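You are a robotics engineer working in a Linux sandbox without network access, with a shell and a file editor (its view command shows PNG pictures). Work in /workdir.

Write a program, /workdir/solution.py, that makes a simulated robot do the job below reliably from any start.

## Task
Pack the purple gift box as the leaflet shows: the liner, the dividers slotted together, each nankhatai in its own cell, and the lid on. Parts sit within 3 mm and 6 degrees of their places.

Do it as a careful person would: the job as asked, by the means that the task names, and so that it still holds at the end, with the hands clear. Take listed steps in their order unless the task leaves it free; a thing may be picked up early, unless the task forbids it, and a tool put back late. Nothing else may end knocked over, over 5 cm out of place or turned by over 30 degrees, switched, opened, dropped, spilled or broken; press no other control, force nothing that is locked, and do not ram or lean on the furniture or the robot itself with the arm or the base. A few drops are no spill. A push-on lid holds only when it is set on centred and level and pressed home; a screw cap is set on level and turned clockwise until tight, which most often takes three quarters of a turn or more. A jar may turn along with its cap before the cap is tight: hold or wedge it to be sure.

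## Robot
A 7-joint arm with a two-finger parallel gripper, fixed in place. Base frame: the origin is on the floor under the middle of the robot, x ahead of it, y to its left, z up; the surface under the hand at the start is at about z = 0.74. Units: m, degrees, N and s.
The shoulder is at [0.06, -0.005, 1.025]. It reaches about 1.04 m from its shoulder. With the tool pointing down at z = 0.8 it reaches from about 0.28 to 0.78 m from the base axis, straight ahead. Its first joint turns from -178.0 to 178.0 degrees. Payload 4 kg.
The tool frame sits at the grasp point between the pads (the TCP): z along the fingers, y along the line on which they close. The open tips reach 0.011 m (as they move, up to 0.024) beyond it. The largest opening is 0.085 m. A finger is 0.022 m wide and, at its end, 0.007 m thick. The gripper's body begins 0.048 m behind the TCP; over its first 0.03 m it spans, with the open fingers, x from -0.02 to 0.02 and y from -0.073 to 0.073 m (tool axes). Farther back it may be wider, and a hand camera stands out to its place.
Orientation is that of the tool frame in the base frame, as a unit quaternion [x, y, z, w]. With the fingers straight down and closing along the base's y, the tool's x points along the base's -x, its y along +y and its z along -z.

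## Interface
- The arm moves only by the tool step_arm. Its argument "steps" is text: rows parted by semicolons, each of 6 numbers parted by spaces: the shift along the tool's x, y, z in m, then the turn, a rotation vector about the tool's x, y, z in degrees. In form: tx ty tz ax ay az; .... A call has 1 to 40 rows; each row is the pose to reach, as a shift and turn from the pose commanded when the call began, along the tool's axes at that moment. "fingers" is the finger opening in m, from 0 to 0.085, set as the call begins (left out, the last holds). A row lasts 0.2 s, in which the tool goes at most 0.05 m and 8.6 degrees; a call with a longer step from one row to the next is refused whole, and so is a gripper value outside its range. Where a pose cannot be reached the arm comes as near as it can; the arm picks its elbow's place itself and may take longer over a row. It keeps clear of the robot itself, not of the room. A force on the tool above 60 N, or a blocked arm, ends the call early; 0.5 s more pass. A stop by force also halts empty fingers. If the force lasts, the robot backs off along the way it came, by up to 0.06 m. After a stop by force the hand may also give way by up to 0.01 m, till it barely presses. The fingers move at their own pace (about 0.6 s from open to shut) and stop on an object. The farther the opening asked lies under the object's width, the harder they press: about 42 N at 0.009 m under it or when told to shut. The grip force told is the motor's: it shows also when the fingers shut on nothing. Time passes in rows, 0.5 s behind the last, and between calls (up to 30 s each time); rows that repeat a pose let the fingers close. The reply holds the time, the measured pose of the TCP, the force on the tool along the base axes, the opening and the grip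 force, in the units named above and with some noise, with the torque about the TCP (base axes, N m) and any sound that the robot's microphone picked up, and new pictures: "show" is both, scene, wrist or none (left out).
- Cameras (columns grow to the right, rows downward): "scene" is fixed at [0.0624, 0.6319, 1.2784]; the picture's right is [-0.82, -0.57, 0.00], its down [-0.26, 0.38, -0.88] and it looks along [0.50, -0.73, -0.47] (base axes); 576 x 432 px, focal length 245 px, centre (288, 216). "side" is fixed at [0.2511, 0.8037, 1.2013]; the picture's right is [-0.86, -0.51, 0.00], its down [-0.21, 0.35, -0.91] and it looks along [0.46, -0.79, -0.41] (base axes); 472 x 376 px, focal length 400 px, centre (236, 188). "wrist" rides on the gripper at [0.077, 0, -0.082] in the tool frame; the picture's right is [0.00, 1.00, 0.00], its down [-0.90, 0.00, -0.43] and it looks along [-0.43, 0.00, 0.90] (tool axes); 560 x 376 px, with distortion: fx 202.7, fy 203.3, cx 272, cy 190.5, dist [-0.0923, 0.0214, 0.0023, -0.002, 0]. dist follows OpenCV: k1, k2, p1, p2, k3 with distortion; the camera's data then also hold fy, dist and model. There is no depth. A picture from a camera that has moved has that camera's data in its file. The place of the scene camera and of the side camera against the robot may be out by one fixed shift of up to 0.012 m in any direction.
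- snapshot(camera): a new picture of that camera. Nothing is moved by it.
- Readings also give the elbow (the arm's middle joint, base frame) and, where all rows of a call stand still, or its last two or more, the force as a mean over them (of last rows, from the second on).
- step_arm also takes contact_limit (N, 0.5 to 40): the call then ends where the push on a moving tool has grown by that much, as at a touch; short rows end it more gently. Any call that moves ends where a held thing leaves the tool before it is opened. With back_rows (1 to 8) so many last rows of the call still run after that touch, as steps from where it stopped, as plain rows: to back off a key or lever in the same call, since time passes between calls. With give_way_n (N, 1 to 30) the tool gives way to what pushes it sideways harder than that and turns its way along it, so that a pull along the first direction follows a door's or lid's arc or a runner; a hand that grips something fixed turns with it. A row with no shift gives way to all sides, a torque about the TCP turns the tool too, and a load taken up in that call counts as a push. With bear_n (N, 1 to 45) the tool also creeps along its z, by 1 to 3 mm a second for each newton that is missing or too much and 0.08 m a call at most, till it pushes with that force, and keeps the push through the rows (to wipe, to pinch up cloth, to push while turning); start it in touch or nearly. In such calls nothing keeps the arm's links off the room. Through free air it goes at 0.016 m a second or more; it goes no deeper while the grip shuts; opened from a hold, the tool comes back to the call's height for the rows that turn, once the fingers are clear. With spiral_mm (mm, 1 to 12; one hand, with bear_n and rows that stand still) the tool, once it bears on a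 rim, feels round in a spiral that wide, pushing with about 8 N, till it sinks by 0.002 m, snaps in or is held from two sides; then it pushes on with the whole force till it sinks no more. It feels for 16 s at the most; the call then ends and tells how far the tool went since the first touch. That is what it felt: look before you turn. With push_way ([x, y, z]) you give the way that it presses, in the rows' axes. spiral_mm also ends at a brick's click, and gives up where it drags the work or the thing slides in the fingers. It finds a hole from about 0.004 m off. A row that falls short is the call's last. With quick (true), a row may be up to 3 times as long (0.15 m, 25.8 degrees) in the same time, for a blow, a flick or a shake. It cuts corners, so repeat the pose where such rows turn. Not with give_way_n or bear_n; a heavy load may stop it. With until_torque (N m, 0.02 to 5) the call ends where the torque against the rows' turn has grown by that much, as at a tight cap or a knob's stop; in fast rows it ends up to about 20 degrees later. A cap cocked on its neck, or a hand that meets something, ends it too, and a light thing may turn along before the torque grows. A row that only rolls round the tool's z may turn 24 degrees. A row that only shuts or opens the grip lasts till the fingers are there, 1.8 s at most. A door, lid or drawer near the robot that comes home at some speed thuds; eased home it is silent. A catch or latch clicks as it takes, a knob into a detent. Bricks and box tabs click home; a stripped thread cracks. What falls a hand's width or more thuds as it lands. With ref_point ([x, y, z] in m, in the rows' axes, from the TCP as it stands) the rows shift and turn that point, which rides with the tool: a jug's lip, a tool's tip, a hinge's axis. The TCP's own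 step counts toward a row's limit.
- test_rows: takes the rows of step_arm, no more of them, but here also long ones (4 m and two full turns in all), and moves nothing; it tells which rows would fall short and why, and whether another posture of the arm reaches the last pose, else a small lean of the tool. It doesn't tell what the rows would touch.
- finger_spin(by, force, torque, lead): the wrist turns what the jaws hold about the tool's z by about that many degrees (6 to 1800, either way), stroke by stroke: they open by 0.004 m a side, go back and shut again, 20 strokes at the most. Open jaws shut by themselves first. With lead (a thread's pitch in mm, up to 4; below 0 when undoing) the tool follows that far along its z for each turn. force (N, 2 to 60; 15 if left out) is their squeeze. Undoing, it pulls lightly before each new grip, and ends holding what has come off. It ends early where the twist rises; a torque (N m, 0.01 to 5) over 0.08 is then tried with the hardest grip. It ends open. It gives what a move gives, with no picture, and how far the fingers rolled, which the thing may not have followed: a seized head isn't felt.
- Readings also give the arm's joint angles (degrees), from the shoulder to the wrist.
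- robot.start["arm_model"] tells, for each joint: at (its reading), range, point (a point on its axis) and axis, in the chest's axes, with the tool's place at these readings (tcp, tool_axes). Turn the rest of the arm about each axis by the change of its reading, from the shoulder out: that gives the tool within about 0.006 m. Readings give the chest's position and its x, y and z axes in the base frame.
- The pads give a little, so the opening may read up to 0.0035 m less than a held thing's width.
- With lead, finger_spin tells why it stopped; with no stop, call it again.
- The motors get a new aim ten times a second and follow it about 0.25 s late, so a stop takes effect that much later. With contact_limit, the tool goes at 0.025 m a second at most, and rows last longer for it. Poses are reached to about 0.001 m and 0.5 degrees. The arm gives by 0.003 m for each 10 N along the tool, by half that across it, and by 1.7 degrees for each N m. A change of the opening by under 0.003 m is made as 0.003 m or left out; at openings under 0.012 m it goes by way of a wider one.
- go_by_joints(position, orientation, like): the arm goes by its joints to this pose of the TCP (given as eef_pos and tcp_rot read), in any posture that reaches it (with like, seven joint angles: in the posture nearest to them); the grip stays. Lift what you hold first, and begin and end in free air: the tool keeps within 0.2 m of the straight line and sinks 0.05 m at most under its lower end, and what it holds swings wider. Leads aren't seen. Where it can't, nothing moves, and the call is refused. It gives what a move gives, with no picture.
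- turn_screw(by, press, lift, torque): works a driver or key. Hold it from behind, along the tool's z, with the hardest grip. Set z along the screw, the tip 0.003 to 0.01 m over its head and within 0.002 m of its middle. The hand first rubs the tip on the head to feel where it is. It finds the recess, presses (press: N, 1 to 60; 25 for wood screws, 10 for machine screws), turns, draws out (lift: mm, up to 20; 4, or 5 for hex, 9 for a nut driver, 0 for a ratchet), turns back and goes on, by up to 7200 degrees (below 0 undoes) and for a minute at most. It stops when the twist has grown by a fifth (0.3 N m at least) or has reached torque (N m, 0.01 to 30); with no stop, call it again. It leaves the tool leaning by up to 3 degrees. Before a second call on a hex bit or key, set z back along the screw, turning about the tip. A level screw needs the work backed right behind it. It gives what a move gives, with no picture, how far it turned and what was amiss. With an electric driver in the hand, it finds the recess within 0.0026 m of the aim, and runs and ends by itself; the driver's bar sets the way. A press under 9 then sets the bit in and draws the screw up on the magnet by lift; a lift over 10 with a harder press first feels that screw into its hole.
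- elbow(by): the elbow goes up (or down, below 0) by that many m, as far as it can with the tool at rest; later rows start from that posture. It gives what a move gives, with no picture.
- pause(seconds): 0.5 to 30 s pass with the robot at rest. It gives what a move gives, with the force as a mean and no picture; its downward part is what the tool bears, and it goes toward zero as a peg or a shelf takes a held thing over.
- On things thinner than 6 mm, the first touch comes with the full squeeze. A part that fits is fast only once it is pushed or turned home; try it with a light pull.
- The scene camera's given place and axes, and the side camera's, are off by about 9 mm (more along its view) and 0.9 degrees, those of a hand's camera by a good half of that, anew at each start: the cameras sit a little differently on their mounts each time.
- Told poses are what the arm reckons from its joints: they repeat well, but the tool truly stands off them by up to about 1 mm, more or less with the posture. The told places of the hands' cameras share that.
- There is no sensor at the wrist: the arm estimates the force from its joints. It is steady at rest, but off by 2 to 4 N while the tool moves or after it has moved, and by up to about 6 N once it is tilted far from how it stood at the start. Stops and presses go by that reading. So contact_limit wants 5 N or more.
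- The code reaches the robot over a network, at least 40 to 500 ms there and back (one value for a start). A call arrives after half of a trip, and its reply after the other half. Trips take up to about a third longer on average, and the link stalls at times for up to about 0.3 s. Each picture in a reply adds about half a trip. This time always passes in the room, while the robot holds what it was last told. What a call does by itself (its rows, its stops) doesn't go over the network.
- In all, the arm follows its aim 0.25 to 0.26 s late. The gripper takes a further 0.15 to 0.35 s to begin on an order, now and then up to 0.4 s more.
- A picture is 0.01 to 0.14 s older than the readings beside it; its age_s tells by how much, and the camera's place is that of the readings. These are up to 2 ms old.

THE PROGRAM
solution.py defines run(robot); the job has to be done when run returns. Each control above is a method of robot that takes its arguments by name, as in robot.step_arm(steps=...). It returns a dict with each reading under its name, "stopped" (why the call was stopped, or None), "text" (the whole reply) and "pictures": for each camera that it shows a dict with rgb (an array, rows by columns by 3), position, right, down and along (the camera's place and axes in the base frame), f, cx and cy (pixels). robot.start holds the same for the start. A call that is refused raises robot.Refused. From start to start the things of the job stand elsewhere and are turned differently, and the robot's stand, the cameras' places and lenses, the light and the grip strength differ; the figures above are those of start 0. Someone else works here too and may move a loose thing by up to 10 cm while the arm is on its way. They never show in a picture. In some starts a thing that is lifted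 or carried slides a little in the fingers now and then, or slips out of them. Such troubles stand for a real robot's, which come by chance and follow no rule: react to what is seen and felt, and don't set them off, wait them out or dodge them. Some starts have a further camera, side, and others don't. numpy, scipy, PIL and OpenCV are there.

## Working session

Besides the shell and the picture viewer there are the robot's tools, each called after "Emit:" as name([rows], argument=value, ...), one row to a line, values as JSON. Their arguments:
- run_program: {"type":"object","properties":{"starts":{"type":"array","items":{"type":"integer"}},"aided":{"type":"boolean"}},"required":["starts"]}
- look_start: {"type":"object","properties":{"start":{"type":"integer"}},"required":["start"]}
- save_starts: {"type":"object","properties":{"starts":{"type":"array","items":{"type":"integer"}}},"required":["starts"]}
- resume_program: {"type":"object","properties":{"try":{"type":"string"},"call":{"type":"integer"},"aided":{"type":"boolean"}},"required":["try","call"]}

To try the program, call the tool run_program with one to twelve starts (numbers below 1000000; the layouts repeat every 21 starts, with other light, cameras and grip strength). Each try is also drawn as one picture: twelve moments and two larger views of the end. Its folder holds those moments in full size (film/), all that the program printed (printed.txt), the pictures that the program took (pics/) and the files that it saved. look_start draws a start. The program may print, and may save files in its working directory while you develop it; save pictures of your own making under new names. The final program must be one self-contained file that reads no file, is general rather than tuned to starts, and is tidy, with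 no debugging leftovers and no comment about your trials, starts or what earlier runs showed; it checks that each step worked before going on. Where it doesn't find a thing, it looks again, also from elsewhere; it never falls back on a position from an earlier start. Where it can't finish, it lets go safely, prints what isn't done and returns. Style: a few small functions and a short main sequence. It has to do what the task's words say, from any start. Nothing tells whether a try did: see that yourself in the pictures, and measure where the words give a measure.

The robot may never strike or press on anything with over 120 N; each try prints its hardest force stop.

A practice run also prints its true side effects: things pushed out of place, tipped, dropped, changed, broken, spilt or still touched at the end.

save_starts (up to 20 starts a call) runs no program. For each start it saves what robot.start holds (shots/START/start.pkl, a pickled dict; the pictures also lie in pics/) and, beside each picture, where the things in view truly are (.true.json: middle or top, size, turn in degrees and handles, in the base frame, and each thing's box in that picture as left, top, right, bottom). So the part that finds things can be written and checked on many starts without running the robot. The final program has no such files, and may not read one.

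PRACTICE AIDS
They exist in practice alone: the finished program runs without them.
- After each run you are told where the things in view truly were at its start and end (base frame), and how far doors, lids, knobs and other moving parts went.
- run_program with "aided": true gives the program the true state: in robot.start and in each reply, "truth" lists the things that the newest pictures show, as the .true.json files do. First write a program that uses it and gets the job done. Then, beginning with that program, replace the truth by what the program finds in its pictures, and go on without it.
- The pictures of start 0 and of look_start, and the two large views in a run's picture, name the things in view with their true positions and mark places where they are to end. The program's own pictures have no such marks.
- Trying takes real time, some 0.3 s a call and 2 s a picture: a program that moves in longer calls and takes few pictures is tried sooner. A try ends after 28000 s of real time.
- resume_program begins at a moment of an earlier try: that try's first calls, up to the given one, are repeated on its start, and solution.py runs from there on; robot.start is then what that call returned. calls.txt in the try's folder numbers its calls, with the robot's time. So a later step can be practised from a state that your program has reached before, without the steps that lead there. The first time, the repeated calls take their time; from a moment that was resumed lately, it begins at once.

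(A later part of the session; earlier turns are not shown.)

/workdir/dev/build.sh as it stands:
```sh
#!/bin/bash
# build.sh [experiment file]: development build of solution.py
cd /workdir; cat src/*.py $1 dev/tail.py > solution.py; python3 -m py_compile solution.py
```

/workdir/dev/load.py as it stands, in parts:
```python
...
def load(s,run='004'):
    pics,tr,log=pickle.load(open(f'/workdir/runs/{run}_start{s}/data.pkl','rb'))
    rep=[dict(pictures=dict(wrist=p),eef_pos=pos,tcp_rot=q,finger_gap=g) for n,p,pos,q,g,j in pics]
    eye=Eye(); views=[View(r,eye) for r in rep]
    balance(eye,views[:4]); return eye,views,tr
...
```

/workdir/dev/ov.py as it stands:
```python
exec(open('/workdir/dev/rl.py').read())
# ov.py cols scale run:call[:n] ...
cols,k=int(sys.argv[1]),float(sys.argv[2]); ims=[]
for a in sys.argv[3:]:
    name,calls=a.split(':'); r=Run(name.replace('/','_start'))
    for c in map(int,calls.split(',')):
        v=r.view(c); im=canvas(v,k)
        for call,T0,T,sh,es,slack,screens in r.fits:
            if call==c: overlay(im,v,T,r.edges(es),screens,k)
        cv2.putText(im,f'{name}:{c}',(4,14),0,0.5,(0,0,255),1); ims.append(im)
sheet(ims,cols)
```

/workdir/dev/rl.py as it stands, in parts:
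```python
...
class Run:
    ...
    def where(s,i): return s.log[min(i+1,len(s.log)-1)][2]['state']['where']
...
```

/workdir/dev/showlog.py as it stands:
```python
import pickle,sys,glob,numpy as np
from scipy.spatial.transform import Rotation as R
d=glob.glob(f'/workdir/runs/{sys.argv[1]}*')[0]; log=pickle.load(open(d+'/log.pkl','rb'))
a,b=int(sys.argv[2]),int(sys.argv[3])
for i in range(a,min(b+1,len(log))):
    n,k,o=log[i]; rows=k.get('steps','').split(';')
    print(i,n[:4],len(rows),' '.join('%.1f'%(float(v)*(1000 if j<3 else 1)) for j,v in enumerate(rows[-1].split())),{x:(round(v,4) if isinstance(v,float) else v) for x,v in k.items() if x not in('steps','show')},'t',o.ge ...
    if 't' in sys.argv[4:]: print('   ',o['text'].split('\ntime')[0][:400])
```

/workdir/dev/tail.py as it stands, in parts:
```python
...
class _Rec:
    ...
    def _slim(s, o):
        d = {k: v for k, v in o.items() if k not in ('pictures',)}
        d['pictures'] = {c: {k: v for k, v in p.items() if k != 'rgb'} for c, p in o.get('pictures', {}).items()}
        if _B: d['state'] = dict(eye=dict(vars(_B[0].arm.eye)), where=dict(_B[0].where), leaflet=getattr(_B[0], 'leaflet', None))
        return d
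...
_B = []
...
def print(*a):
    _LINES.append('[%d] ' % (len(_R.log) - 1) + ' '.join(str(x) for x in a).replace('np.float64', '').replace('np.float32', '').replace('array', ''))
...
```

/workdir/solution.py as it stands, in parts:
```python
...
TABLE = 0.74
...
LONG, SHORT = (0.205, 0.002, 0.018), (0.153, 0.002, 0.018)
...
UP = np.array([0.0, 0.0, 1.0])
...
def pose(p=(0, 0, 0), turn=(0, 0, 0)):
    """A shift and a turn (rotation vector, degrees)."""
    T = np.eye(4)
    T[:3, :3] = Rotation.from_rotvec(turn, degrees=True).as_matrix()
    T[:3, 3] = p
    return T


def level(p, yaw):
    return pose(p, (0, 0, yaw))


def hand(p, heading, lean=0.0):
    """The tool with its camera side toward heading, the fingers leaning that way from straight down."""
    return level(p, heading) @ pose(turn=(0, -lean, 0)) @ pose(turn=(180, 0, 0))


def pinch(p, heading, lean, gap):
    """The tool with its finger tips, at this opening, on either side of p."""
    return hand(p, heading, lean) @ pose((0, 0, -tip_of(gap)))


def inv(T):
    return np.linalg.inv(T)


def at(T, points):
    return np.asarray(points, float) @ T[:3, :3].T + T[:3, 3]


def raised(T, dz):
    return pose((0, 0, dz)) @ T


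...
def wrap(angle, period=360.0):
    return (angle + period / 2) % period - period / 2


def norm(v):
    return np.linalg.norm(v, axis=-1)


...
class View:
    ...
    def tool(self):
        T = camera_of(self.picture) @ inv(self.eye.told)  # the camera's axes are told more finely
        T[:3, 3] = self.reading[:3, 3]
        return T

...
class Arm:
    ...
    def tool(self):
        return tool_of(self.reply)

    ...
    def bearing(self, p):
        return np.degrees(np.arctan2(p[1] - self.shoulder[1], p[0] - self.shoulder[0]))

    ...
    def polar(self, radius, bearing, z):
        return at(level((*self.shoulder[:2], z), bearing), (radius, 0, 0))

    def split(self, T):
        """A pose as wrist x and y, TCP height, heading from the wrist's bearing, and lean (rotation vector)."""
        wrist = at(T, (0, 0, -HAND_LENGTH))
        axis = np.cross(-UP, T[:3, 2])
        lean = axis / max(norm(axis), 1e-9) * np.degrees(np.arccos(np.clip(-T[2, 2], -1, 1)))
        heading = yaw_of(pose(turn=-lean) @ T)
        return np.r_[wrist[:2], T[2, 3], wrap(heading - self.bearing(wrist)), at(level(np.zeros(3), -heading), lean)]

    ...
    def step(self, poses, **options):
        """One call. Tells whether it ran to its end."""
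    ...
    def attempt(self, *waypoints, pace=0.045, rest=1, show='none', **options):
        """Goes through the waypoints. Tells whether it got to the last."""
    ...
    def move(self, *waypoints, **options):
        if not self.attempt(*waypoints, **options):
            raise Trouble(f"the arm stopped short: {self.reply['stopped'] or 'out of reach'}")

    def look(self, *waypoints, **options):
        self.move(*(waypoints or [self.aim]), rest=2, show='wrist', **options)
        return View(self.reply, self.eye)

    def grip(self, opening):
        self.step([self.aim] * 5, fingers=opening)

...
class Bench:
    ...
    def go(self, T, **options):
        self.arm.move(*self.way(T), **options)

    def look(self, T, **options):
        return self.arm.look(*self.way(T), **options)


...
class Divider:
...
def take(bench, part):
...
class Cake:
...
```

```bash
cd /workdir && head -8 runs/011_start42/notes.txt | cut -c1-200; python3 dev/showlog.py 011_start42 194 198 | cut -c1-200; grep -n '^\[\(18[89]\|19[0-9]\)\]' runs/011_start42/notes.txt | cut -c1-170;  python3 dev/showlog.py 011_start45 106 110 | cut -c1-200; grep '^\[10[0-9]\]' runs/011_start45/notes.txt | cut -c1-170; python3 - <<'E'
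import pickle
for r,i in (('011_start51',92),('011_start56',144)):
    l=pickle.load(open(f'/workdir/runs/{r}/log.pkl','rb')); print(l[i][2]['text'][:1100].replace('\n',' | '))
E
```

```text
[10] cal 0.8990825688073395 [0.051 1.73  7.202] [ 0.728 -0.     0.74 ] 94.55527434171144
[10] leaflet 1.0 [0.894 0.004 0.74 ] -83.80613755410143 136.74023
[10] == liner
[11]    track liner 0.98 [ 0.471 -0.383  0.   ] -0.01
[11]    grip 22.0 [((0.504), ([-52.,   0.,  -0.,   0.])), ((0.591), ([-85.,   0.,   0.,   0.]))]
[12]    take liner 0.87 [0.022 0.123 0.   ] [ 0.551 -0.289  0.74 ] 92.74515875370862
[15]    gap 0.0026 38.8
[17]    held 0.77 [-0.153  0.29   1.044] [ 0.478 -0.102 -0.192]
194 step 3 0.0 0.0 -30.0 -0.0 0.0 0.0 {} t 393.8 [0.4959, 0.316, 0.8047] F [0.6, -1.0, 0.5] gap 0.0416 2.5  
195 step 15 -15.6 414.5 -9.2 0.0 -0.1 77.0 {} t 397.3 [0.7299, -0.0266, 0.8125] F [0.8, -0.2, 0.2] gap 0.0416 2.4  
196 step 2 -0.0 0.4 17.8 0.0 0.0 -0.0 {} t 398.5 [0.7298, -0.0265, 0.7946] F [0.6, 0.5, 0.1] gap 0.0416 2.8  
197 step 2 0.0 0.0 12.0 0.0 0.0 -0.0 {'contact_limit': 6} t 399.9 [0.7296, -0.0266, 0.7841] F [1.8, -0.2, 2.5] gap 0.0416 3.0 stopped in row 2: the force on the tool changed by as much as was asked; t
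198 step 4 0.0 -0.0 0.0 -0.0 -0.0 0.0 {} t 401.3 [0.7296, -0.0267, 0.7841] F [1.1, -0.3, 2.1] gap 0.0416 2.0  
151:[188]    track rim 1.00 [0.413 0.443 0.   ] 0.20
152:[188]    landed 0.85407346 [ 0.326  0.34  38.696] [-0.209  0.518 28.   ]
153:[188] == cocoa [-0.026  0.     0.   ]
154:[189]    cake [0.496 0.311 0.74 ] [0.494 0.315 0.74 ] ((0.8823287), (1.0)) 0.8728186 [0.496 0.316 0.768]
155:[189]    plan [  7.405   0.     36.474 319.619   6.248]
156:[190]    again 0.88495207 [0.   0.25 0.  ] [495.7   315.841 739.773]
157:[193]    gap 0.0416 2.4
158:[195]    in hand 0.88639474 [0. 0. 0.] 0.0416 2.4
159:[195]    track rim 1.00 [-0.294 -0.215 -0.   ] -0.05
160:[197]    STOP stopped in row 2: the force on the tool changed by as much as was asked; the commanded pose now lies on the row's line, as far along as the tool got | 
161:[197] TROUBLE Trouble("the arm stopped short: stopped in row 2: the force on the tool changed by as much as was asked; the commanded pose now lies on the row's line, 
106 step 3 -0.0 -0.1 -30.0 -0.0 0.0 -0.0 {} t 230.2 [0.4913, 0.069, 0.8046] F [-0.8, 2.1, 0.2] gap 0.0416 1.8  
107 step 12 73.5 313.6 -10.3 -0.1 0.0 39.8 {} t 233.2 [0.6941, -0.1817, 0.814] F [-1.2, 0.7, 1.7] gap 0.0416 1.7  
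108 step 2 0.2 -0.1 11.7 -0.1 0.0 -0.0 {} t 234.3 [0.6942, -0.1817, 0.8026] F [-1.6, 1.7, -1.4] gap 0.0416 1.6  
109 step 2 0.1 -0.1 12.0 -0.1 0.0 -0.0 {'contact_limit': 6} t 235.8 [0.694, -0.1821, 0.7903] F [-2.3, 1.2, 0.7] gap 0.0416 1.5 stopped in row 2: the force on the tool changed by as much as was asked; 
110 step 4 -0.0 -0.0 0.0 0.0 -0.0 -0.0 {} t 237.2 [0.694, -0.182, 0.7903] F [-2.5, 1.0, 0.5] gap 0.0416 1.8  
[100]    track rim 1.00 [ 0.136 -0.203  0.   ] 0.01
[100]    placed [('1.00', [-0.5, -0.7], '-0.22')]
[100] [('p', [0.492, 0.073, 0.74]), ('r', [0.72, 0.1, 0.744]), ('r', [0.786, 0.16, 0.744]), ('p', [0.576, 0.34, 0.74]), ('p', [0.669, 0.223, 0.744]), ('r', [0.651, 0.163,
[100] == pistachio [-0.078  0.052  0.   ]
[101]    cake [0.492 0.073 0.74 ] [0.493 0.068 0.74 ] ((0.99999994), (1.0)) 0.8622584 [0.492 0.069 0.768]
[101]    plan [ 12.775   0.     25.726 346.048  12.248]
[102]    again 0.8847605 [0. 0. 0.] [492.  69. 740.]
[105]    gap 0.0416 1.8
[107]    in hand 0.90297925 [-0.243  0.061  0.001] 0.0416 1.7
[107]    track rim 0.72 [ 0.345 -0.058  0.   ] -0.05
[109]    STOP stopped in row 2: the force on the tool changed by as much as was asked; the commanded pose now lies on the row's line, as far along as the tool got | 
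[109] TROUBLE Trouble("the arm stopped short: stopped in row 2: the force on the tool changed by as much as was asked; the commanded pose now lies on the row's line, as f
time: 212.7 | eef_pos: [0.2683, 0.2424, 0.8487] | tcp_rot: [0.891, 0.418, 0.16, -0.075] | wrist_force: [1.2, 0.7, -1.6] | ft_torque: [0.01, 0.0, 0.09] | finger_gap: 0.0848 | finger_force: 0.1 | joint angles: [46.6, 14.1, -2.4, 145.4, 30.8, 0.3, -29.4] | elbow: [0.1341, 0.0699, 1.4329] | out of reach, approached as far as the arm can: row 11 (row 11: joint 4 at its end (1 is at the shoulder); short by 0.017 m and 1.0 degrees) | joints allow a turn about the tool's z of: [210.0, -260.0] | chest position: [-0.0001, -0.0, 1.0247] | chest axes: [[1.0, 0.0, 0.0], [0.0, 1.0, 0.0], [0.0, 0.0, 1.0]]
time: 285.3 | eef_pos: [0.334, 0.1094, 0.888] | tcp_rot: [0.963, 0.194, 0.181, -0.037] | wrist_force: [1.4, -0.9, -1.9] | ft_torque: [0.07, 0.09, -0.1] | finger_gap: 0.0852 | finger_force: 0.0 | joint angles: [-23.4, 5.5, -46.3, 145.0, 20.1, 10.5, -18.3] | elbow: [0.09, -0.021, 1.4441] | out of reach, approached as far as the arm can: row 10 (row 10: joint 4 at its end (1 is at the shoulder); short by 0.016 m and 2.0 degrees) | joints allow a turn about the tool's z of: [170.0, -260.0] | chest position: [-0.0, -0.0002, 1.0248] | chest axes: [[1.0, 0.0, 0.0], [0.0, 1.0, 0.0], [0.0, 0.0, 1.0]]
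```

```bash
cd /workdir && python3 dev/ov.py 3 1 011/42:2,3,8,195,198 011/45:107
```

```text
(no output)
```

View /workdir/v/a.png

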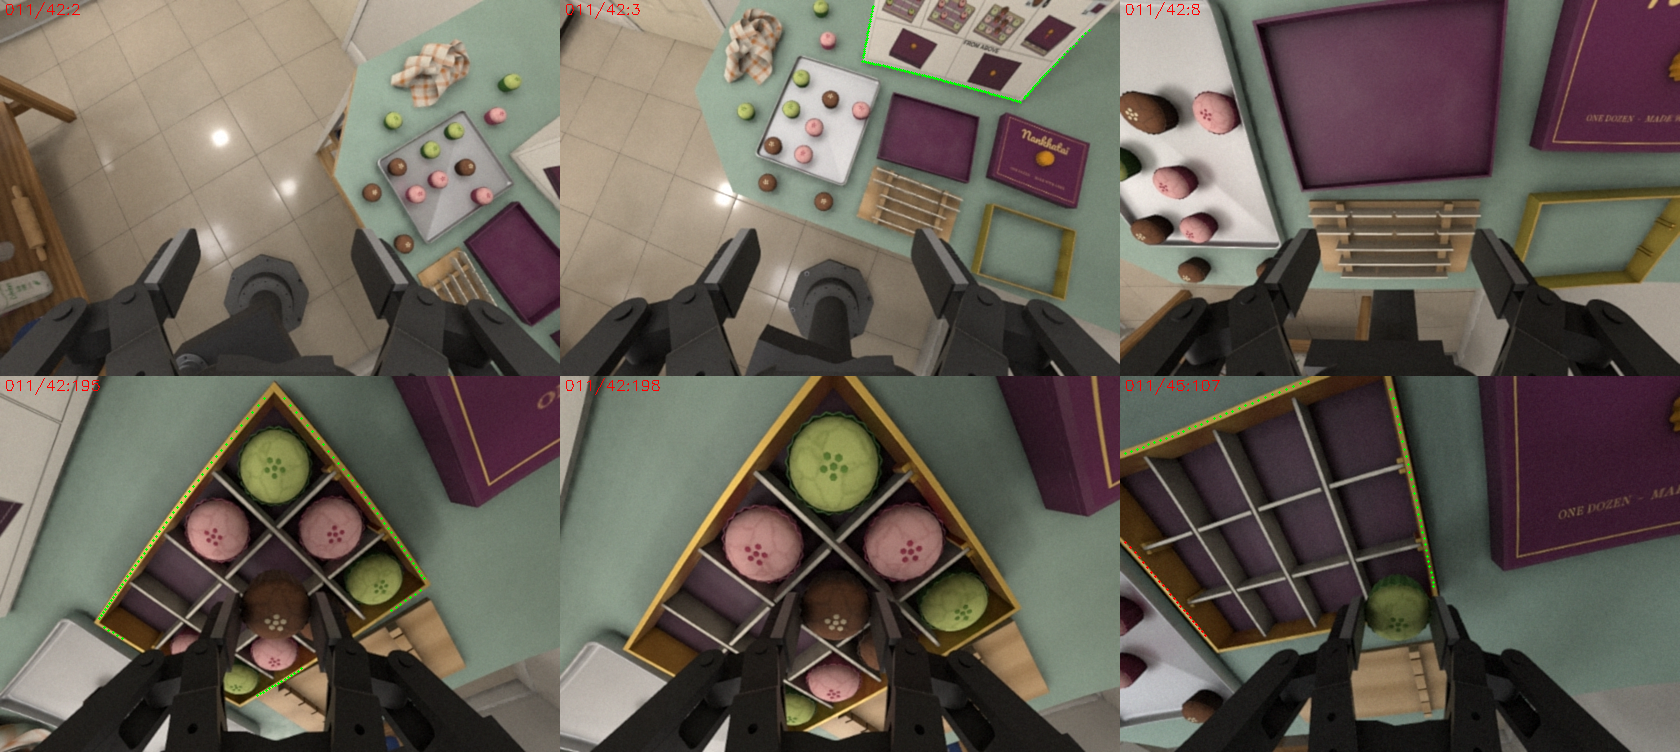

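```bash
cd /workdir && cat > dev/moves.py <<'E'
import pickle,sys,glob,numpy as np
for d in sorted(glob.glob(f'/workdir/runs/{sys.argv[1]}*')):
    l=pickle.load(open(d+'/log.pkl','rb')); last={}; print(d[14:])
    for i,(n,k,o) in enumerate(l):
        for t in o.get('truth',[]):
            if any(w in t['name'] for w in ('divider','nankhatai','liner')): continue
            c=np.array(t['centre'])
            if t['name'] not in last or np.abs(c-last[t['name']]).max()>0.0025: print('  ',i,t['name'],t['centre'],t['yaw'],t.get('tilt'),'tcp',o['eef_pos']); last[t['name']]=c
E
python3 dev/moves.py 011 | cut -c1-150 | head -60
```

```text
011_start42
   0 gift box [0.728, -0.001, 0.748] -85.0 0 tcp [0.4772, 0.2608, 1.0142]
   248 gift box [0.731, 0.117, 0.748] -87.0 0 tcp [0.6884, 0.0027, 0.8341]
011_start45
   0 gift box [0.745, -0.102, 0.748] -89.0 0 tcp [0.4797, -0.2555, 1.0543]
011_start51
   0 gift box [0.621, 0.487, 0.748] 3.0 0 tcp [0.0523, 0.4568, 1.0116]
011_start56
   0 gift box [0.767, -0.005, 0.748] -47.0 0 tcp [0.4407, 0.1135, 0.9796]
```

```bash
cd /workdir && python3 dev/showlog.py 011_start42 235 257 | cut -c1-150; python3 dev/ov.py 3 1 011/42:235,240,243,248,254,257
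```

```text
235 step 5 6.1 -5.5 60.3 3.7 -8.1 -10.6 {'fingers': 0.055} t 476.8 [0.7673, -0.27, 0.825] F [0.2, 0.2, 1.4] gap 0.0548 0.1  
236 step 2 -5.1 0.2 18.3 -0.0 0.0 0.0 {} t 477.9 [0.7674, -0.2702, 0.8056] F [-0.1, -1.1, -0.9] gap 0.0548 0.0  
237 step 2 -4.1 0.0 15.5 -0.0 -0.0 0.0 {'contact_limit': 10} t 479.3 [0.7671, -0.2696, 0.7899] F [0.5, 1.2, 0.5] gap 0.0548 0.0  
238 step 5 -0.0 0.0 0.0 -0.0 -0.0 0.0 {'fingers': 0.0} t 481.3 [0.7676, -0.2703, 0.7898] F [1.7, -0.1, -0.2] gap 0.0317 44.1  
239 step 4 7.8 -0.0 -29.0 -0.0 -0.0 -0.0 {} t 482.6 [0.7674, -0.2701, 0.8202] F [0.8, 0.0, 1.1] gap 0.0 34.8 stopped in row 4: the held thing left the
240 step 4 0.0 -0.0 0.0 0.0 -0.0 -0.0 {} t 484.1 [0.7674, -0.2701, 0.8202] F [1.1, -0.1, 1.0] gap 0.0 35.2  
241 step 2 10.3 -0.1 -38.7 -0.0 -0.0 -0.0 {} t 485.3 [0.7677, -0.2702, 0.8612] F [0.9, 0.3, 0.7] gap 0.0 35.3  
242 step 4 -38.9 -8.0 -30.2 -3.5 6.1 10.3 {} t 486.8 [0.7234, -0.2545, 0.8802] F [0.7, -1.5, 0.0] gap 0.0 35.1  
243 step 5 23.0 0.3 65.8 4.4 -6.0 -13.3 {'fingers': 0.055} t 488.8 [0.7661, -0.2708, 0.8263] F [0.6, 0.7, 1.5] gap 0.0551 0.1  
244 step 2 -5.0 0.3 18.2 0.0 -0.0 0.0 {} t 490.2 [0.7662, -0.2711, 0.8072] F [0.2, -0.1, 1.0] gap 0.0551 0.0  
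245 step 2 -4.2 0.0 15.3 -0.0 0.0 -0.0 {'contact_limit': 10} t 491.6 [0.7659, -0.2711, 0.7913] F [0.0, -0.2, 1.0] gap 0.0551 0.0  
246 step 5 0.0 0.0 0.0 0.0 -0.0 -0.0 {'fingers': 0.0} t 493.6 [0.766, -0.2712, 0.7916] F [0.0, -1.0, 2.4] gap 0.0317 43.9  
247 step 4 7.7 -0.0 -29.0 -0.0 -0.0 -0.0 {} t 495.0 [0.7663, -0.2711, 0.8214] F [0.6, 0.1, -1.1] gap 0.0317 43.7  
248 step 11 -101.9 -263.5 -37.1 0.4 -0.1 -1.2 {} t 497.8 [0.6884, 0.0027, 0.8341] F [0.1, -2.8, 3.9] gap 0.0317 43.8  
249 step 3 36.3 -0.7 14.0 -3.5 -9.8 1.0 {} t 499.3 [0.7277, -0.0001, 0.8268] F [0.8, -0.6, -0.3] gap 0.0317 43.5  
250 step 4 -0.4 -0.3 4.8 0.0 -0.0 -0.0 {} t 500.7 [0.7279, -0.0001, 0.8225] F [0.7, -0.7, -1.4] gap 0.0317 43.4  
251 step 4 -0.0 -0.2 0.0 0.0 -0.1 -0.0 {} t 502.1 [0.7279, 0.0006, 0.8219] F [1.9, -1.0, -1.1] gap 0.0317 43.9  
252 step 4 0.1 0.2 -0.1 -0.0 0.1 0.0 {} t 503.4 [0.7276, 0.0003, 0.8222] F [2.0, -0.4, -0.1] gap 0.0317 43.5  
253 step 4 0.2 0.1 -0.0 -0.1 0.0 0.0 {} t 504.8 [0.7276, 0.0003, 0.822] F [0.6, 0.0, -1.2] gap 0.0317 43.8  
254 step 7 -1.3 -0.8 14.9 0.0 -0.0 -0.0 {'contact_limit': 8} t 506.3 [0.728, 0.0003, 0.8194] F [0.7, -0.4, 0.6] gap 0.0317 43.6 stopped in row 4: the 
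255 step 5 0.0 -0.0 0.0 0.0 0.0 -0.0 {'fingers': 0.05} t 508.4 [0.7281, 0.0002, 0.8183] F [1.0, 0.0, 0.7] gap 0.0505 0.1  
256 step 3 2.7 1.5 -29.8 0.0 -0.0 0.0 {} t 509.5 [0.7278, 0.0002, 0.849] F [2.4, 1.1, -0.1] gap 0.0505 0.1  
257 step 5 -45.8 8.9 -38.4 4.5 15.0 -6.6 {'fingers': 0.085} t 511.2 [0.6784, -0.0001, 0.8828] F [0.6, -0.1, 0.2] gap 0.0851 0.1  
```

View /workdir/v/a.png

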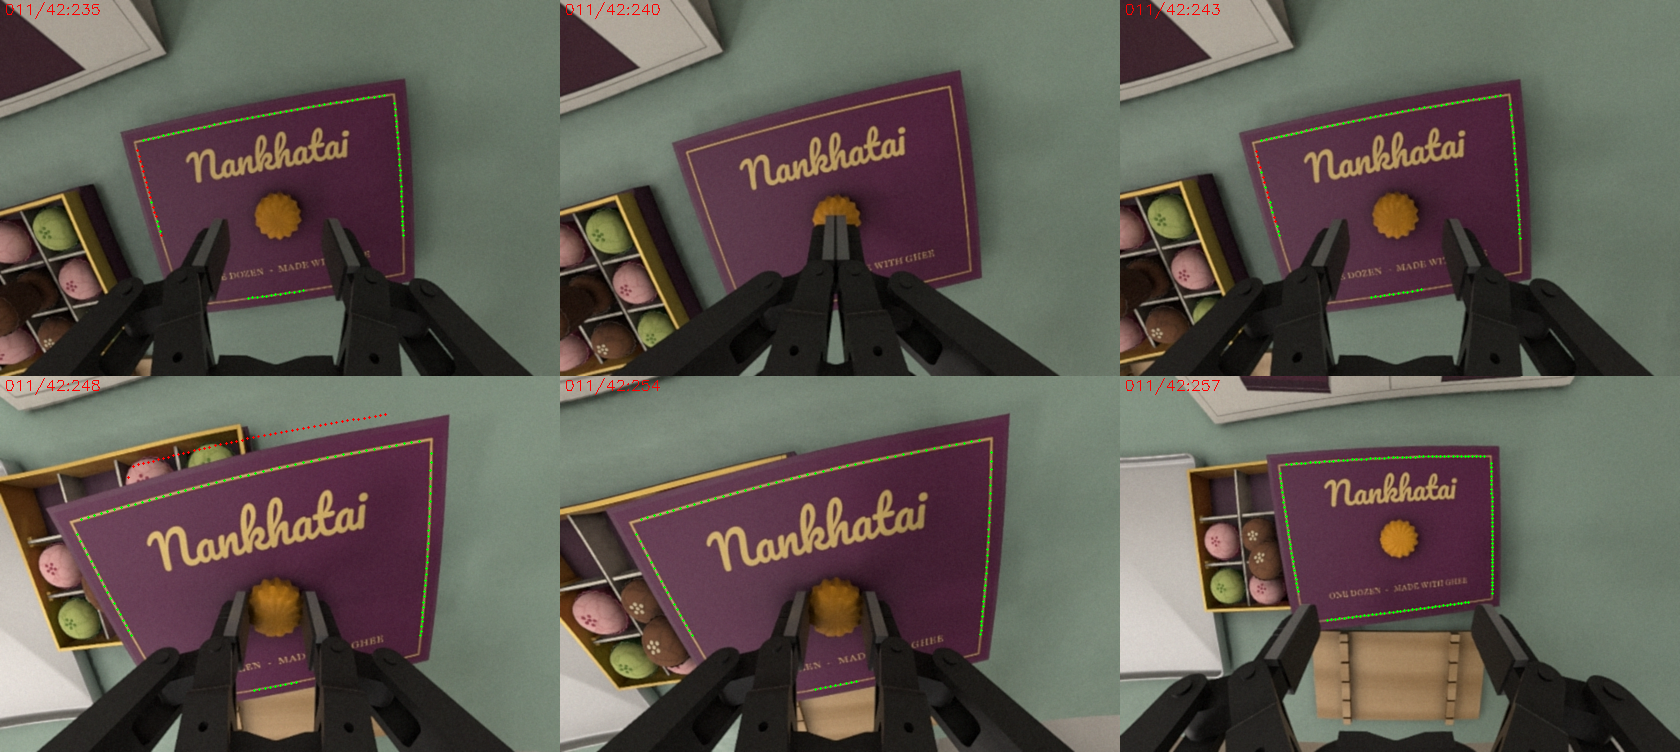

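```bash
cd /workdir && cat > dev/mk.py <<'E'
# mk.py RUN CALL experiment.py : builds solution.py with the state of that moment inlined (development only)
import sys,pickle,glob,base64,subprocess
d=glob.glob(f'/workdir/runs/{sys.argv[1]}')[0]; log=pickle.load(open(d+'/log.pkl','rb')); i=int(sys.argv[2])
st=dict(log[min(i+1,len(log)-1)][2]['state']); st['arm_model']=log[0][2].get('arm_model') or log[0][2]['state']['arm_model']
blob=base64.b64encode(pickle.dumps(st)).decode()
open('/tmp/exp.py','w').write(f'''
def restore(robot):
    import pickle,base64
    st=pickle.loads(base64.b64decode("{blob}"))
    robot.start['arm_model']=st['arm_model']; robot.log[0][2]['arm_model']=st['arm_model']
    arm=Arm(robot); bench=Bench(arm); arm.eye.__dict__.update(st['eye']); bench.where.update(st['where']); bench.leaflet=st['leaflet']
    for k,v in st.get('more',{{}}).items(): setattr(bench,k,[Cake(*c) for c in v])
    return arm,bench
'''+open(sys.argv[3]).read())
subprocess.run(['/workdir/dev/build.sh','/tmp/exp.py'])
E
python3 - <<'E'
s=open('/workdir/dev/tail.py').read()
s=s.replace("leaflet=getattr(_B[0], 'leaflet', None))","leaflet=getattr(_B[0], 'leaflet', None), more={k: [(c.flavour, c.p.copy()) for c in getattr(_B[0], k)] for k in ('cakes', 'packed')})")
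open('/workdir/dev/tail.py','w').write(s)
E
cat > dev/e4.py <<'E'
def tr(arm,name,p):
    ts=[t for t in arm.reply.get('truth',[]) if name in t['name']]
    return min(ts,key=lambda t:norm(np.array(t['centre'])-p)) if ts else None
def run(robot):
    arm,bench=restore(robot)
    part=Divider(SHORT,0); held,seat=take(bench,part)
    spot=np.array((0.55,-0.29,TABLE)); b=arm.bearing(spot)
    T=level(spot+0.012*UP,b+90)@pose(turn=(25,0,0))
    bench.go(T@inv(held)); arm.grip(0.03)
    v=arm.look(hand(spot+0.09*UP,b+90,0),fingers=0.085)
    t=tr(arm,'short',spot); print(t)
    v=arm.look(hand(spot+0.09*UP,b,15))
    c=np.array(t['centre']); h=b+90+wrap(t['yaw']-b-90,180)
    G=pinch((*c[:2],TABLE+0.0003),h,0,0.018)
    arm.look(raised(G,0.02),fingers=0.03)
    print(arm.attempt(raised(G,-0.002),contact_limit=6,pace=0.004),arm.tool[:3,3]-G[:3,3],arm.reply['wrist_force'])
    arm.move(G)
    arm.grip(0.0155); print('gap',arm.gap,arm.reply['finger_force'],arm.tool[:3,3]-G[:3,3])
    arm.look(raised(G,0.03),pace=0.01); print('gap',arm.gap,arm.reply['finger_force'],tr(arm,'short',spot))
    F=hand(arm.polar(0.74,b,0.98),b,115)@pose(turn=(0,0,-90))
    print('heading',arm.split(F),arm.split(arm.aim))
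    arm.move(raised(G,0.15))
    arm.move(F,show='both'); print('gap',arm.gap,arm.reply['finger_force'],arm.reply['joint angles'])
    arm.step([arm.aim]*6,fingers=0.026,show='both'); t=tr(arm,'short',F[:3,3]); print(t,at(inv(arm.tool),t['centre']))
    arm.grip(0.0); print('gap',arm.gap,arm.reply['finger_force'])
    arm.look(raised(G,0.15)); t=tr(arm,'short',arm.tool[:3,3]); print(t,at(inv(arm.tool),t['centre']))
E
python3 dev/mk.py 011_start42 24 dev/e4.py
```

```text
(no output)
```

Emit:
resume_program(try="011_start42", call=24, aided=true)

```text
start 42: the program ran to its end; ended at 116 s after 20 calls; force stops 0; side effects: none; picture: runs/012_start42/film.png
truly, at the start (base frame, m): gift box middle [0.728, -0.001, 0.748], turned -85.0 degrees; gold liner middle [0.55, -0.29, 0.752], turned -87.0 degrees; long divider middle [0.608, -0.007, 0.755], turned -90.0 degrees; long divider middle [0.582, -0.007, 0.755], turned -90.0 degrees; short divider middle [0.556, -0.007, 0.755], turned -90.0 degrees; short divider middle [0.53, -0.006, 0.755], turned -90.0 degrees; short divider middle [0.504, -0.006, 0.755], turned -90.0 degrees; pistachio nankhatai middle [0.98, 0.367, 0.754], turned 56.0 degrees; pistachio nankhatai middle [0.677, 0.327, 0.758], turned 120.0 degrees; pistachio nankhatai middle [0.761, 0.335, 0.758], turned -176.0 degrees; pistachio nankhatai middle [0.639, 0.432, 0.754], turned -171.0 degrees; rose nankhatai middle [0.584, 0.26, 0.758], turned -90.0 degrees; rose nankhatai middle [0.652, 0.26, 0.758], turned -90.0 degrees; rose nankhatai middle [0.728, 0.173, 0.758], turned -35.0 degrees; rose nankhatai middle [0.889, 0.313, 0.754], turned -59.0 degrees; cocoa nankhatai middle [0.58, 0.334, 0.758], turned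 20.0 degrees
truly, at the end (base frame, m): gift box middle [0.728, -0.001, 0.748], turned -86.0 degrees; gold liner middle [0.728, -0.001, 0.756], turned -85.0 degrees; long divider middle [0.607, -0.007, 0.755], turned -90.0 degrees; long divider middle [0.581, -0.007, 0.755], turned -90.0 degrees; short divider middle [0.54, -0.284, 0.741], turned -120.0 degrees; short divider middle [0.529, -0.006, 0.755], turned -90.0 degrees; short divider middle [0.503, -0.006, 0.755], turned -90.0 degrees; pistachio nankhatai middle [0.98, 0.367, 0.754], turned 56.0 degrees; pistachio nankhatai middle [0.677, 0.327, 0.758], turned 120.0 degrees; pistachio nankhatai middle [0.761, 0.335, 0.758], turned -176.0 degrees; pistachio nankhatai middle [0.639, 0.432, 0.754], turned -171.0 degrees; rose nankhatai middle [0.584, 0.26, 0.758], turned -90.0 degrees; rose nankhatai middle [0.652, 0.26, 0.758], turned -90.0 degrees; rose nankhatai middle [0.728, 0.173, 0.758], turned -35.0 degrees; rose nankhatai middle [0.889, 0.313, 0.754], turned -59.0 degrees; cocoa nankhatai middle [0.58, 0.334, 0.758], turned 20.0 degrees
```

```bash
cd /workdir && cut -c1-250 runs/012_start42/notes.txt; python3 dev/ov.py 2 1.5 012/42:9,10
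```

```text
[1]    divider 0.9805601 (([ 0.556, -0.006,  0.746]), (89.99999999999999))
[1]    grip 21.3 [((0.498), ([-90.,   0.,   0.,   0.])), ((0.669), ([ 4., -0., -0.,  0.]))]
[2]    take short divider 1.00 [0.22  0.076 0.   ] [ 0.556 -0.006  0.746] 89.62531398114714
[5]    gap 0.002 37.9
[9] {'name': 'short divider', 'centre': [0.541, -0.285, 0.741], 'size': [0.153, 0.002, 0.018], 'yaw': -120.0, 'tilt': 90, 'foot_top_z': [0.74, 0.742]}
[12] True [ 0.001  0.    -0.001] [0.0, 0.2, 2.3]
[14] gap 0.0155 0.0 [ 0.001 -0.     0.001]
[15] gap 0.0155 0.1 {'name': 'short divider', 'centre': [0.54, -0.284, 0.741], 'size': [0.153, 0.002, 0.018], 'yaw': -120.0, 'tilt': 90, 'foot_top_z': [0.74, 0.742]}
[15] heading [   0.458   -0.236    0.98    90.    -115.      -0.       0.   ] [ 0.541 -0.285  0.795 90.253  0.004  0.064  0.   ]
[17] gap 0.0155 0.2 [-10.4, 76.0, 30.8, 97.5, -21.9, -97.7, 63.0]
[18] {'name': 'short divider', 'centre': [0.54, -0.284, 0.741], 'size': [0.153, 0.002, 0.018], 'yaw': -120.0, 'tilt': 90, 'foot_top_z': [0.74, 0.742]} [-0.001 -0.139 -0.27 ]
[19] gap 0.0 35.7
[20] {'name': 'short divider', 'centre': [0.54, -0.284, 0.741], 'size': [0.153, 0.002, 0.018], 'yaw': -120.0, 'tilt': 90, 'foot_top_z': [0.74, 0.742]} [ 0.001 -0.001  0.174]
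```

View /workdir/v/a.png

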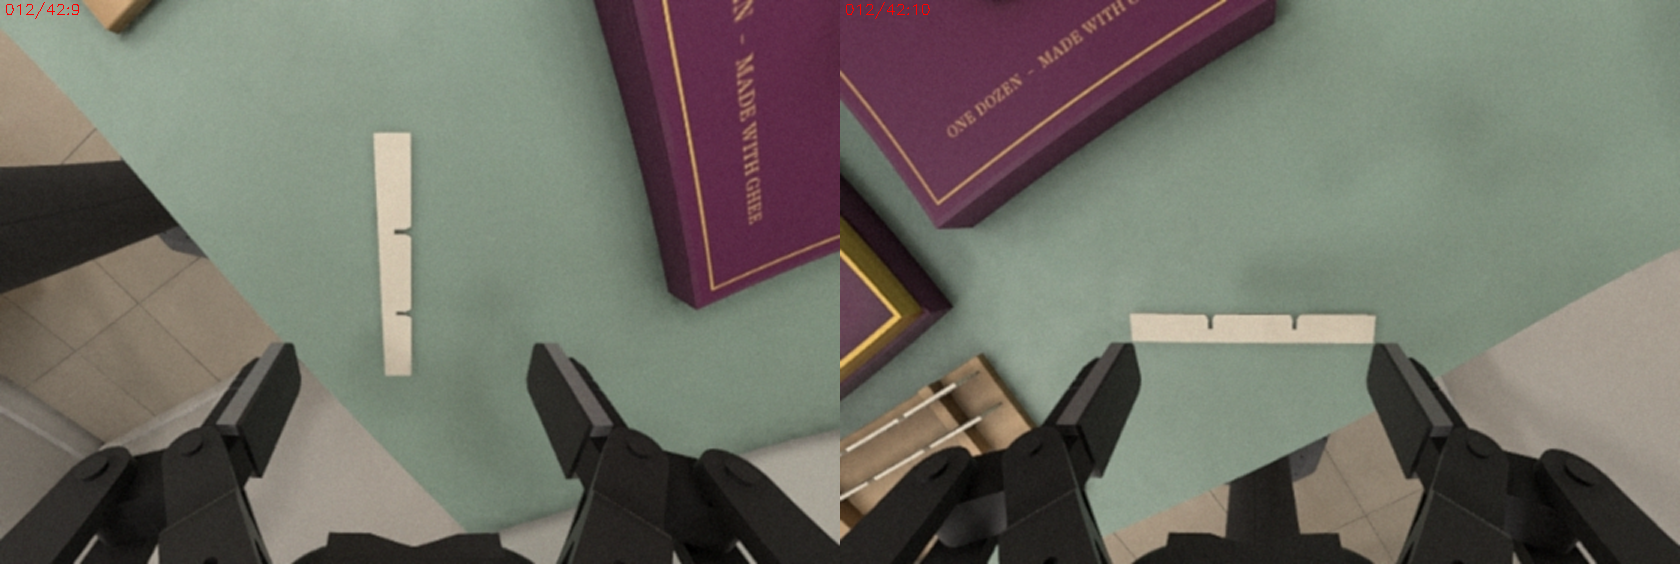

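```bash
cd /workdir && cat > dev/e4.py <<'E'
def tr(arm,name,p):
    ts=[t for t in arm.reply.get('truth',[]) if name in t['name']]
    return min(ts,key=lambda t:norm(np.array(t['centre'])-p)) if ts else None
def run(robot):
    arm,bench=restore(robot)
    spot=np.array((0.55,-0.29,TABLE)); b=arm.bearing(spot)
    c=np.array((0.5405,-0.2845)); h=60
    G=pinch((*c[:2],TABLE),h,0,0.018)
    print(arm.attempt(raised(G,-0.008),contact_limit=6,pace=0.002),(arm.tool[:3,3]-G[:3,3])*1e3,arm.reply['wrist_force'],arm.gap)
    arm.step([arm.aim]*3); print((arm.tool[:3,3]-G[:3,3])*1e3,arm.reply['wrist_force'])
    arm.grip(0.0155); print('gap',arm.gap,arm.reply['finger_force'],(arm.tool[:3,3]-G[:3,3])*1e3,arm.reply['wrist_force'])
    arm.look(raised(G,0.03),pace=0.01); print('gap',arm.gap,arm.reply['finger_force'],tr(arm,'short',spot))
    F=hand(arm.polar(0.74,b,0.98),b,115)@pose(turn=(0,0,-90))
    arm.move(raised(G,0.15))
    arm.move(F,show='both'); print('gap',arm.gap,arm.reply['finger_force'],arm.reply['joint angles'])
    arm.step([arm.aim]*6,fingers=0.026,show='both'); t=tr(arm,'short',F[:3,3]); print(t,at(inv(arm.tool),t['centre']))
    arm.grip(0.0); print('gap',arm.gap,arm.reply['finger_force'])
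    arm.look(raised(G,0.15)); t=tr(arm,'short',arm.tool[:3,3]); print(t,at(inv(arm.tool),t['centre']))
E
python3 - <<'E'
import pickle
l=pickle.load(open('/workdir/runs/012_start42/log.pkl','rb')); print(len(l)); 
E
sed -n '1,3p;22,40p' runs/012_start42/calls.txt | tr '\n' ';'; python3 dev/mk.py 011_start42 24 dev/e4.py
```

```text
21
1 7.0 s go_by_joints;2 8.2 s step_arm;3 10.9 s step_arm;22 60.5 s step_arm;23 61.7 s step_arm;24 65.3 s step_arm;25 67.3 s step_arm;26 71.2 s step_arm;27 72.3 s step_arm;28 73.8 s step_arm;29 75.7 s step_arm;30 77.1 s step_arm;31 80.2 s step_arm;32 82.2 s step_arm;33 87.8 s step_arm;34 91.2 s step_arm;35 94.7 s step_arm;36 96.7 s step_arm;37 97.7 s step_arm;38 99.6 s step_arm;39 101.4 s step_arm;40 103.0 s step_arm;
```

Emit:
resume_program(try="012_start42", call=35, aided=true)

```text
start 42: the program ran to its end; ended at 118 s after 9 calls; force stops 0; side effects: none; picture: runs/013_start42/film.png
truly, at the start (base frame, m): gift box middle [0.728, -0.001, 0.748], turned -85.0 degrees; gold liner middle [0.55, -0.29, 0.752], turned -87.0 degrees; long divider middle [0.608, -0.007, 0.755], turned -90.0 degrees; long divider middle [0.582, -0.007, 0.755], turned -90.0 degrees; short divider middle [0.556, -0.007, 0.755], turned -90.0 degrees; short divider middle [0.53, -0.006, 0.755], turned -90.0 degrees; short divider middle [0.504, -0.006, 0.755], turned -90.0 degrees; pistachio nankhatai middle [0.98, 0.367, 0.754], turned 56.0 degrees; pistachio nankhatai middle [0.677, 0.327, 0.758], turned 120.0 degrees; pistachio nankhatai middle [0.761, 0.335, 0.758], turned -176.0 degrees; pistachio nankhatai middle [0.639, 0.432, 0.754], turned -171.0 degrees; rose nankhatai middle [0.584, 0.26, 0.758], turned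 -90.0 degrees; rose nankhatai middle [0.652, 0.26, 0.758], turned -90.0 degrees; rose nankhatai middle [0.728, 0.173, 0.758], turned -35.0 degrees; rose nankhatai middle [0.889, 0.313, 0.754], turned -59.0 degrees; cocoa nankhatai middle [0.58, 0.334, 0.758], turned 20.0 degrees
truly, at the end (base frame, m): gift box middle [0.728, -0.001, 0.748], turned -86.0 degrees; gold liner middle [0.728, -0.001, 0.756], turned -85.0 degrees; long divider middle [0.607, -0.007, 0.755], turned -90.0 degrees; long divider middle [0.581, -0.007, 0.755], turned -90.0 degrees; short divider middle [0.54, -0.284, 0.741], turned -120.0 degrees; short divider middle [0.529, -0.006, 0.755], turned -90.0 degrees; short divider middle [0.503, -0.006, 0.755], turned -90.0 degrees; pistachio nankhatai middle [0.98, 0.367, 0.754], turned 56.0 degrees; pistachio nankhatai middle [0.677, 0.327, 0.758], turned 120.0 degrees; pistachio nankhatai middle [0.761, 0.335, 0.758], turned -176.0 degrees; pistachio nankhatai middle [0.639, 0.432, 0.754], turned -171.0 degrees; rose nankhatai middle [0.584, 0.26, 0.758], turned -90.0 degrees; rose nankhatai middle [0.652, 0.26, 0.758], turned -90.0 degrees; rose nankhatai middle [0.728, 0.173, 0.758], turned -35.0 degrees; rose nankhatai middle [0.889, 0.313, 0.754], turned -59.0 degrees; cocoa nankhatai middle [0.58, 0.334, 0.758], turned 20.0 degrees
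```

```bash
cd /workdir && cut -c1-250 runs/013_start42/notes.txt
```

```text
[1]    STOP stopped in row 15: the force on the tool changed by as much as was asked; the commanded pose now lies on the row's line, as far along as the tool got | 
[1] False [ 0.2   -0.1   -0.705] [0.2, -0.4, 0.9] 0.0297
[2] [ 0.2   -0.1   -0.705] [1.3, 0.3, -0.9]
[3] gap 0.0165 0.0 [ 1.1   -0.6    1.695] [2.1, -0.8, 3.7]
[4] gap 0.0165 0.1 {'name': 'short divider', 'centre': [0.54, -0.284, 0.741], 'size': [0.153, 0.002, 0.018], 'yaw': -120.0, 'tilt': 90, 'foot_top_z': [0.74, 0.742]}
[6] gap 0.0165 0.0 [-10.5, 76.2, 31.1, 97.4, -21.6, -98.1, 62.6]
[7] {'name': 'short divider', 'centre': [0.54, -0.284, 0.741], 'size': [0.153, 0.002, 0.018], 'yaw': -120.0, 'tilt': 90, 'foot_top_z': [0.74, 0.742]} [ 0.001 -0.138 -0.27 ]
[8] gap 0.0 32.0
[9] {'name': 'short divider', 'centre': [0.54, -0.284, 0.741], 'size': [0.153, 0.002, 0.018], 'yaw': -120.0, 'tilt': 90, 'foot_top_z': [0.74, 0.742]} [-0.001 -0.001  0.174]
```

```bash
cd /workdir && python3 dev/showlog.py 012_start42 11 15 | cut -c1-170; python3 dev/showlog.py 013_start42 1 4 t | grep -v '^joint\|^elbow\|^chest\|^time\|^eef\|^tcp\|^ft_\|^finger\|^wrist' | cut -c1-200;  python3 dev/ov.py 2 1.5 012/42:11 013/42:4
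```

```text
11 step 14 -21.8 0.2 41.0 11.8 -11.8 -89.7 {'fingers': 0.03} t 94.7 [0.541, -0.2854, 0.7846] F [1.1, -0.1, 0.1] gap 0.0297 0.0  
12 step 7 0.1 -0.0 22.0 -0.0 0.1 -0.0 {'contact_limit': 6} t 96.7 [0.5416, -0.2849, 0.7636] F [0.0, 0.2, 2.3] gap 0.0297 0.1  
13 step 2 -0.1 -0.1 -1.8 -0.0 0.1 -0.0 {} t 97.7 [0.5414, -0.2848, 0.7645] F [-0.3, 0.3, -1.1] gap 0.0297 0.1  
14 step 5 -0.0 -0.0 0.0 -0.0 0.0 -0.0 {'fingers': 0.0155} t 99.6 [0.542, -0.2852, 0.766] F [1.1, -1.2, 1.4] gap 0.0155 0.0  
15 step 6 -0.1 -0.1 -30.1 -0.0 0.1 -0.0 {} t 101.4 [0.541, -0.2848, 0.7941] F [0.9, 0.3, -0.1] gap 0.0155 0.1  
1 step 16 0.4 -0.9 28.2 -0.0 0.3 -0.1 {'contact_limit': 6} t 98.2 [0.5407, -0.2846, 0.7637] F [0.2, -0.4, 0.9] gap 0.0297 0.2 stopped in row 15: the force on the tool changed by as much as was asked; 
    time: 98.2
2 step 3 0.0 0.0 0.0 -0.0 -0.0 -0.0 {} t 99.4 [0.5407, -0.2846, 0.7637] F [1.3, 0.3, -0.9] gap 0.0297 0.1  
    time: 99.4
mean force: [0.96, 0.01, -0.42]
3 step 5 0.0 0.0 0.0 -0.0 -0.0 -0.0 {'fingers': 0.0155} t 101.6 [0.5416, -0.2851, 0.7661] F [2.1, -0.8, 3.7] gap 0.0165 0.0  
    time: 101.6
mean force: [0.5, -0.02, 2.92]
4 step 6 -0.1 -0.2 -30.7 -0.0 0.1 -0.1 {} t 103.3 [0.541, -0.2844, 0.7942] F [0.9, 0.4, 0.0] gap 0.0165 0.1  
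    time: 103.3
mean force: [0.67, 0.26, 0.16]
c
```

View /workdir/v/a.png

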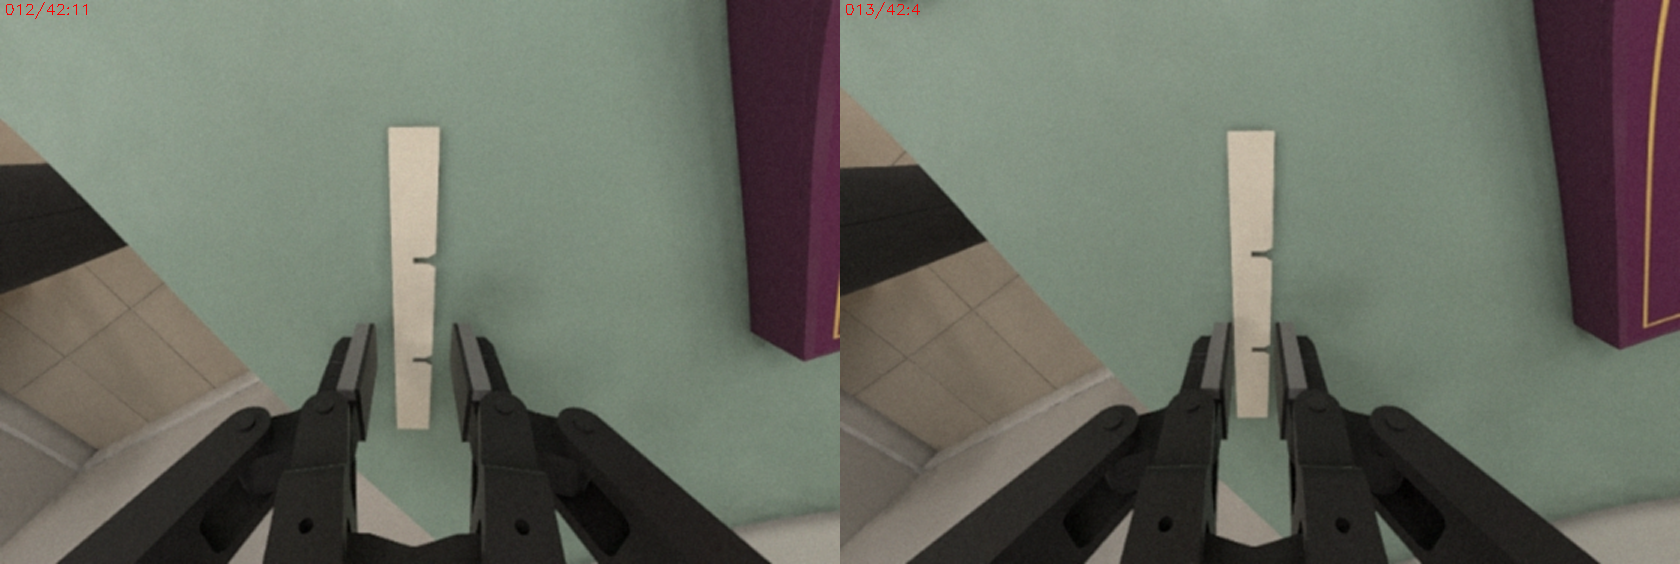

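```bash
cd /workdir && cat > dev/e4.py <<'E'
def tr(arm,name,p):
    ts=[t for t in arm.reply.get('truth',[]) if name in t['name']]
    return min(ts,key=lambda t:norm(np.array(t['centre'])-p)) if ts else None
def run(robot):
    arm,bench=restore(robot)
    spot=np.array((0.55,-0.29,TABLE)); b=arm.bearing(spot)
    c=np.array((0.5405,-0.2845)); h=60
    G=pinch((*c[:2],TABLE),h,0,0.018)
    def show(s): print(s,'gap',arm.gap,arm.reply['finger_force'],(arm.tool[:3,3]-G[:3,3])*1e3,arm.reply['wrist_force'],arm.reply.get('mean force'))
    for depth in (0.001,0.004):
        arm.move(raised(G,0.005),fingers=0.026); arm.move(raised(G,-depth),pace=0.002,rest=3); show('down')
        for g in (0.022,0.019,0.016,0.013):
            arm.grip(g); show(g)
        arm.look(raised(G,0.02),pace=0.005); show('up'); print(tr(arm,'short',spot))
        if arm.reply['finger_force']>1: break
    F=hand(arm.polar(0.74,b,0.98),b,115)@pose(turn=(0,0,-90))
    arm.move(raised(G,0.15))
    arm.move(F,show='both'); print('gap',arm.gap,arm.reply['finger_force'],arm.reply['joint angles'])
    arm.step([arm.aim]*6,fingers=0.026,show='both'); t=tr(arm,'short',F[:3,3]); print(t,at(inv(arm.tool),t['centre']))
    arm.grip(0.0); print('gap',arm.gap,arm.reply['finger_force'])
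    arm.look(raised(G,0.15)); t=tr(arm,'short',arm.tool[:3,3]); print(t,at(inv(arm.tool),t['centre']))
E
python3 dev/mk.py 011_start42 24 dev/e4.py
```

```text
(no output)
```

Emit:
resume_program(try="012_start42", call=35, aided=true)

```text
start 42: the program ran to its end; ended at 134 s after 19 calls; force stops 0; side effects: none; picture: runs/014_start42/film.png
truly, at the start (base frame, m): gift box middle [0.728, -0.001, 0.748], turned -85.0 degrees; gold liner middle [0.55, -0.29, 0.752], turned -87.0 degrees; long divider middle [0.608, -0.007, 0.755], turned -90.0 degrees; long divider middle [0.582, -0.007, 0.755], turned -90.0 degrees; short divider middle [0.556, -0.007, 0.755], turned -90.0 degrees; short divider middle [0.53, -0.006, 0.755], turned -90.0 degrees; short divider middle [0.504, -0.006, 0.755], turned -90.0 degrees; pistachio nankhatai middle [0.98, 0.367, 0.754], turned 56.0 degrees; pistachio nankhatai middle [0.677, 0.327, 0.758], turned 120.0 degrees; pistachio nankhatai middle [0.761, 0.335, 0.758], turned -176.0 degrees; pistachio nankhatai middle [0.639, 0.432, 0.754], turned -171.0 degrees; rose nankhatai middle [0.584, 0.26, 0.758], turned -90.0 degrees; rose nankhatai middle [0.652, 0.26, 0.758], turned -90.0 degrees; rose nankhatai middle [0.728, 0.173, 0.758], turned -35.0 degrees; rose nankhatai middle [0.889, 0.313, 0.754], turned -59.0 degrees; cocoa nankhatai middle [0.58, 0.334, 0.758], turned 20.0 degrees
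truly, at the end (base frame, m): gift box middle [0.728, -0.001, 0.748], turned -86.0 degrees; gold liner middle [0.728, -0.001, 0.756], turned -85.0 degrees; long divider middle [0.607, -0.007, 0.755], turned -90.0 degrees; long divider middle [0.581, -0.007, 0.755], turned -90.0 degrees; short divider middle [0.54, -0.284, 0.741], turned -119.0 degrees; short divider middle [0.529, -0.006, 0.755], turned -90.0 degrees; short divider middle [0.503, -0.006, 0.755], turned -90.0 degrees; pistachio nankhatai middle [0.98, 0.367, 0.754], turned 56.0 degrees; pistachio nankhatai middle [0.677, 0.327, 0.758], turned 120.0 degrees; pistachio nankhatai middle [0.761, 0.335, 0.758], turned -176.0 degrees; pistachio nankhatai middle [0.639, 0.432, 0.754], turned -171.0 degrees; rose nankhatai middle [0.584, 0.26, 0.758], turned -90.0 degrees; rose nankhatai middle [0.652, 0.26, 0.758], turned -90.0 degrees; rose nankhatai middle [0.728, 0.173, 0.758], turned -35.0 degrees; rose nankhatai middle [0.889, 0.313, 0.754], turned -59.0 degrees; cocoa nankhatai middle [0.58, 0.334, 0.758], turned 20.0 degrees
```

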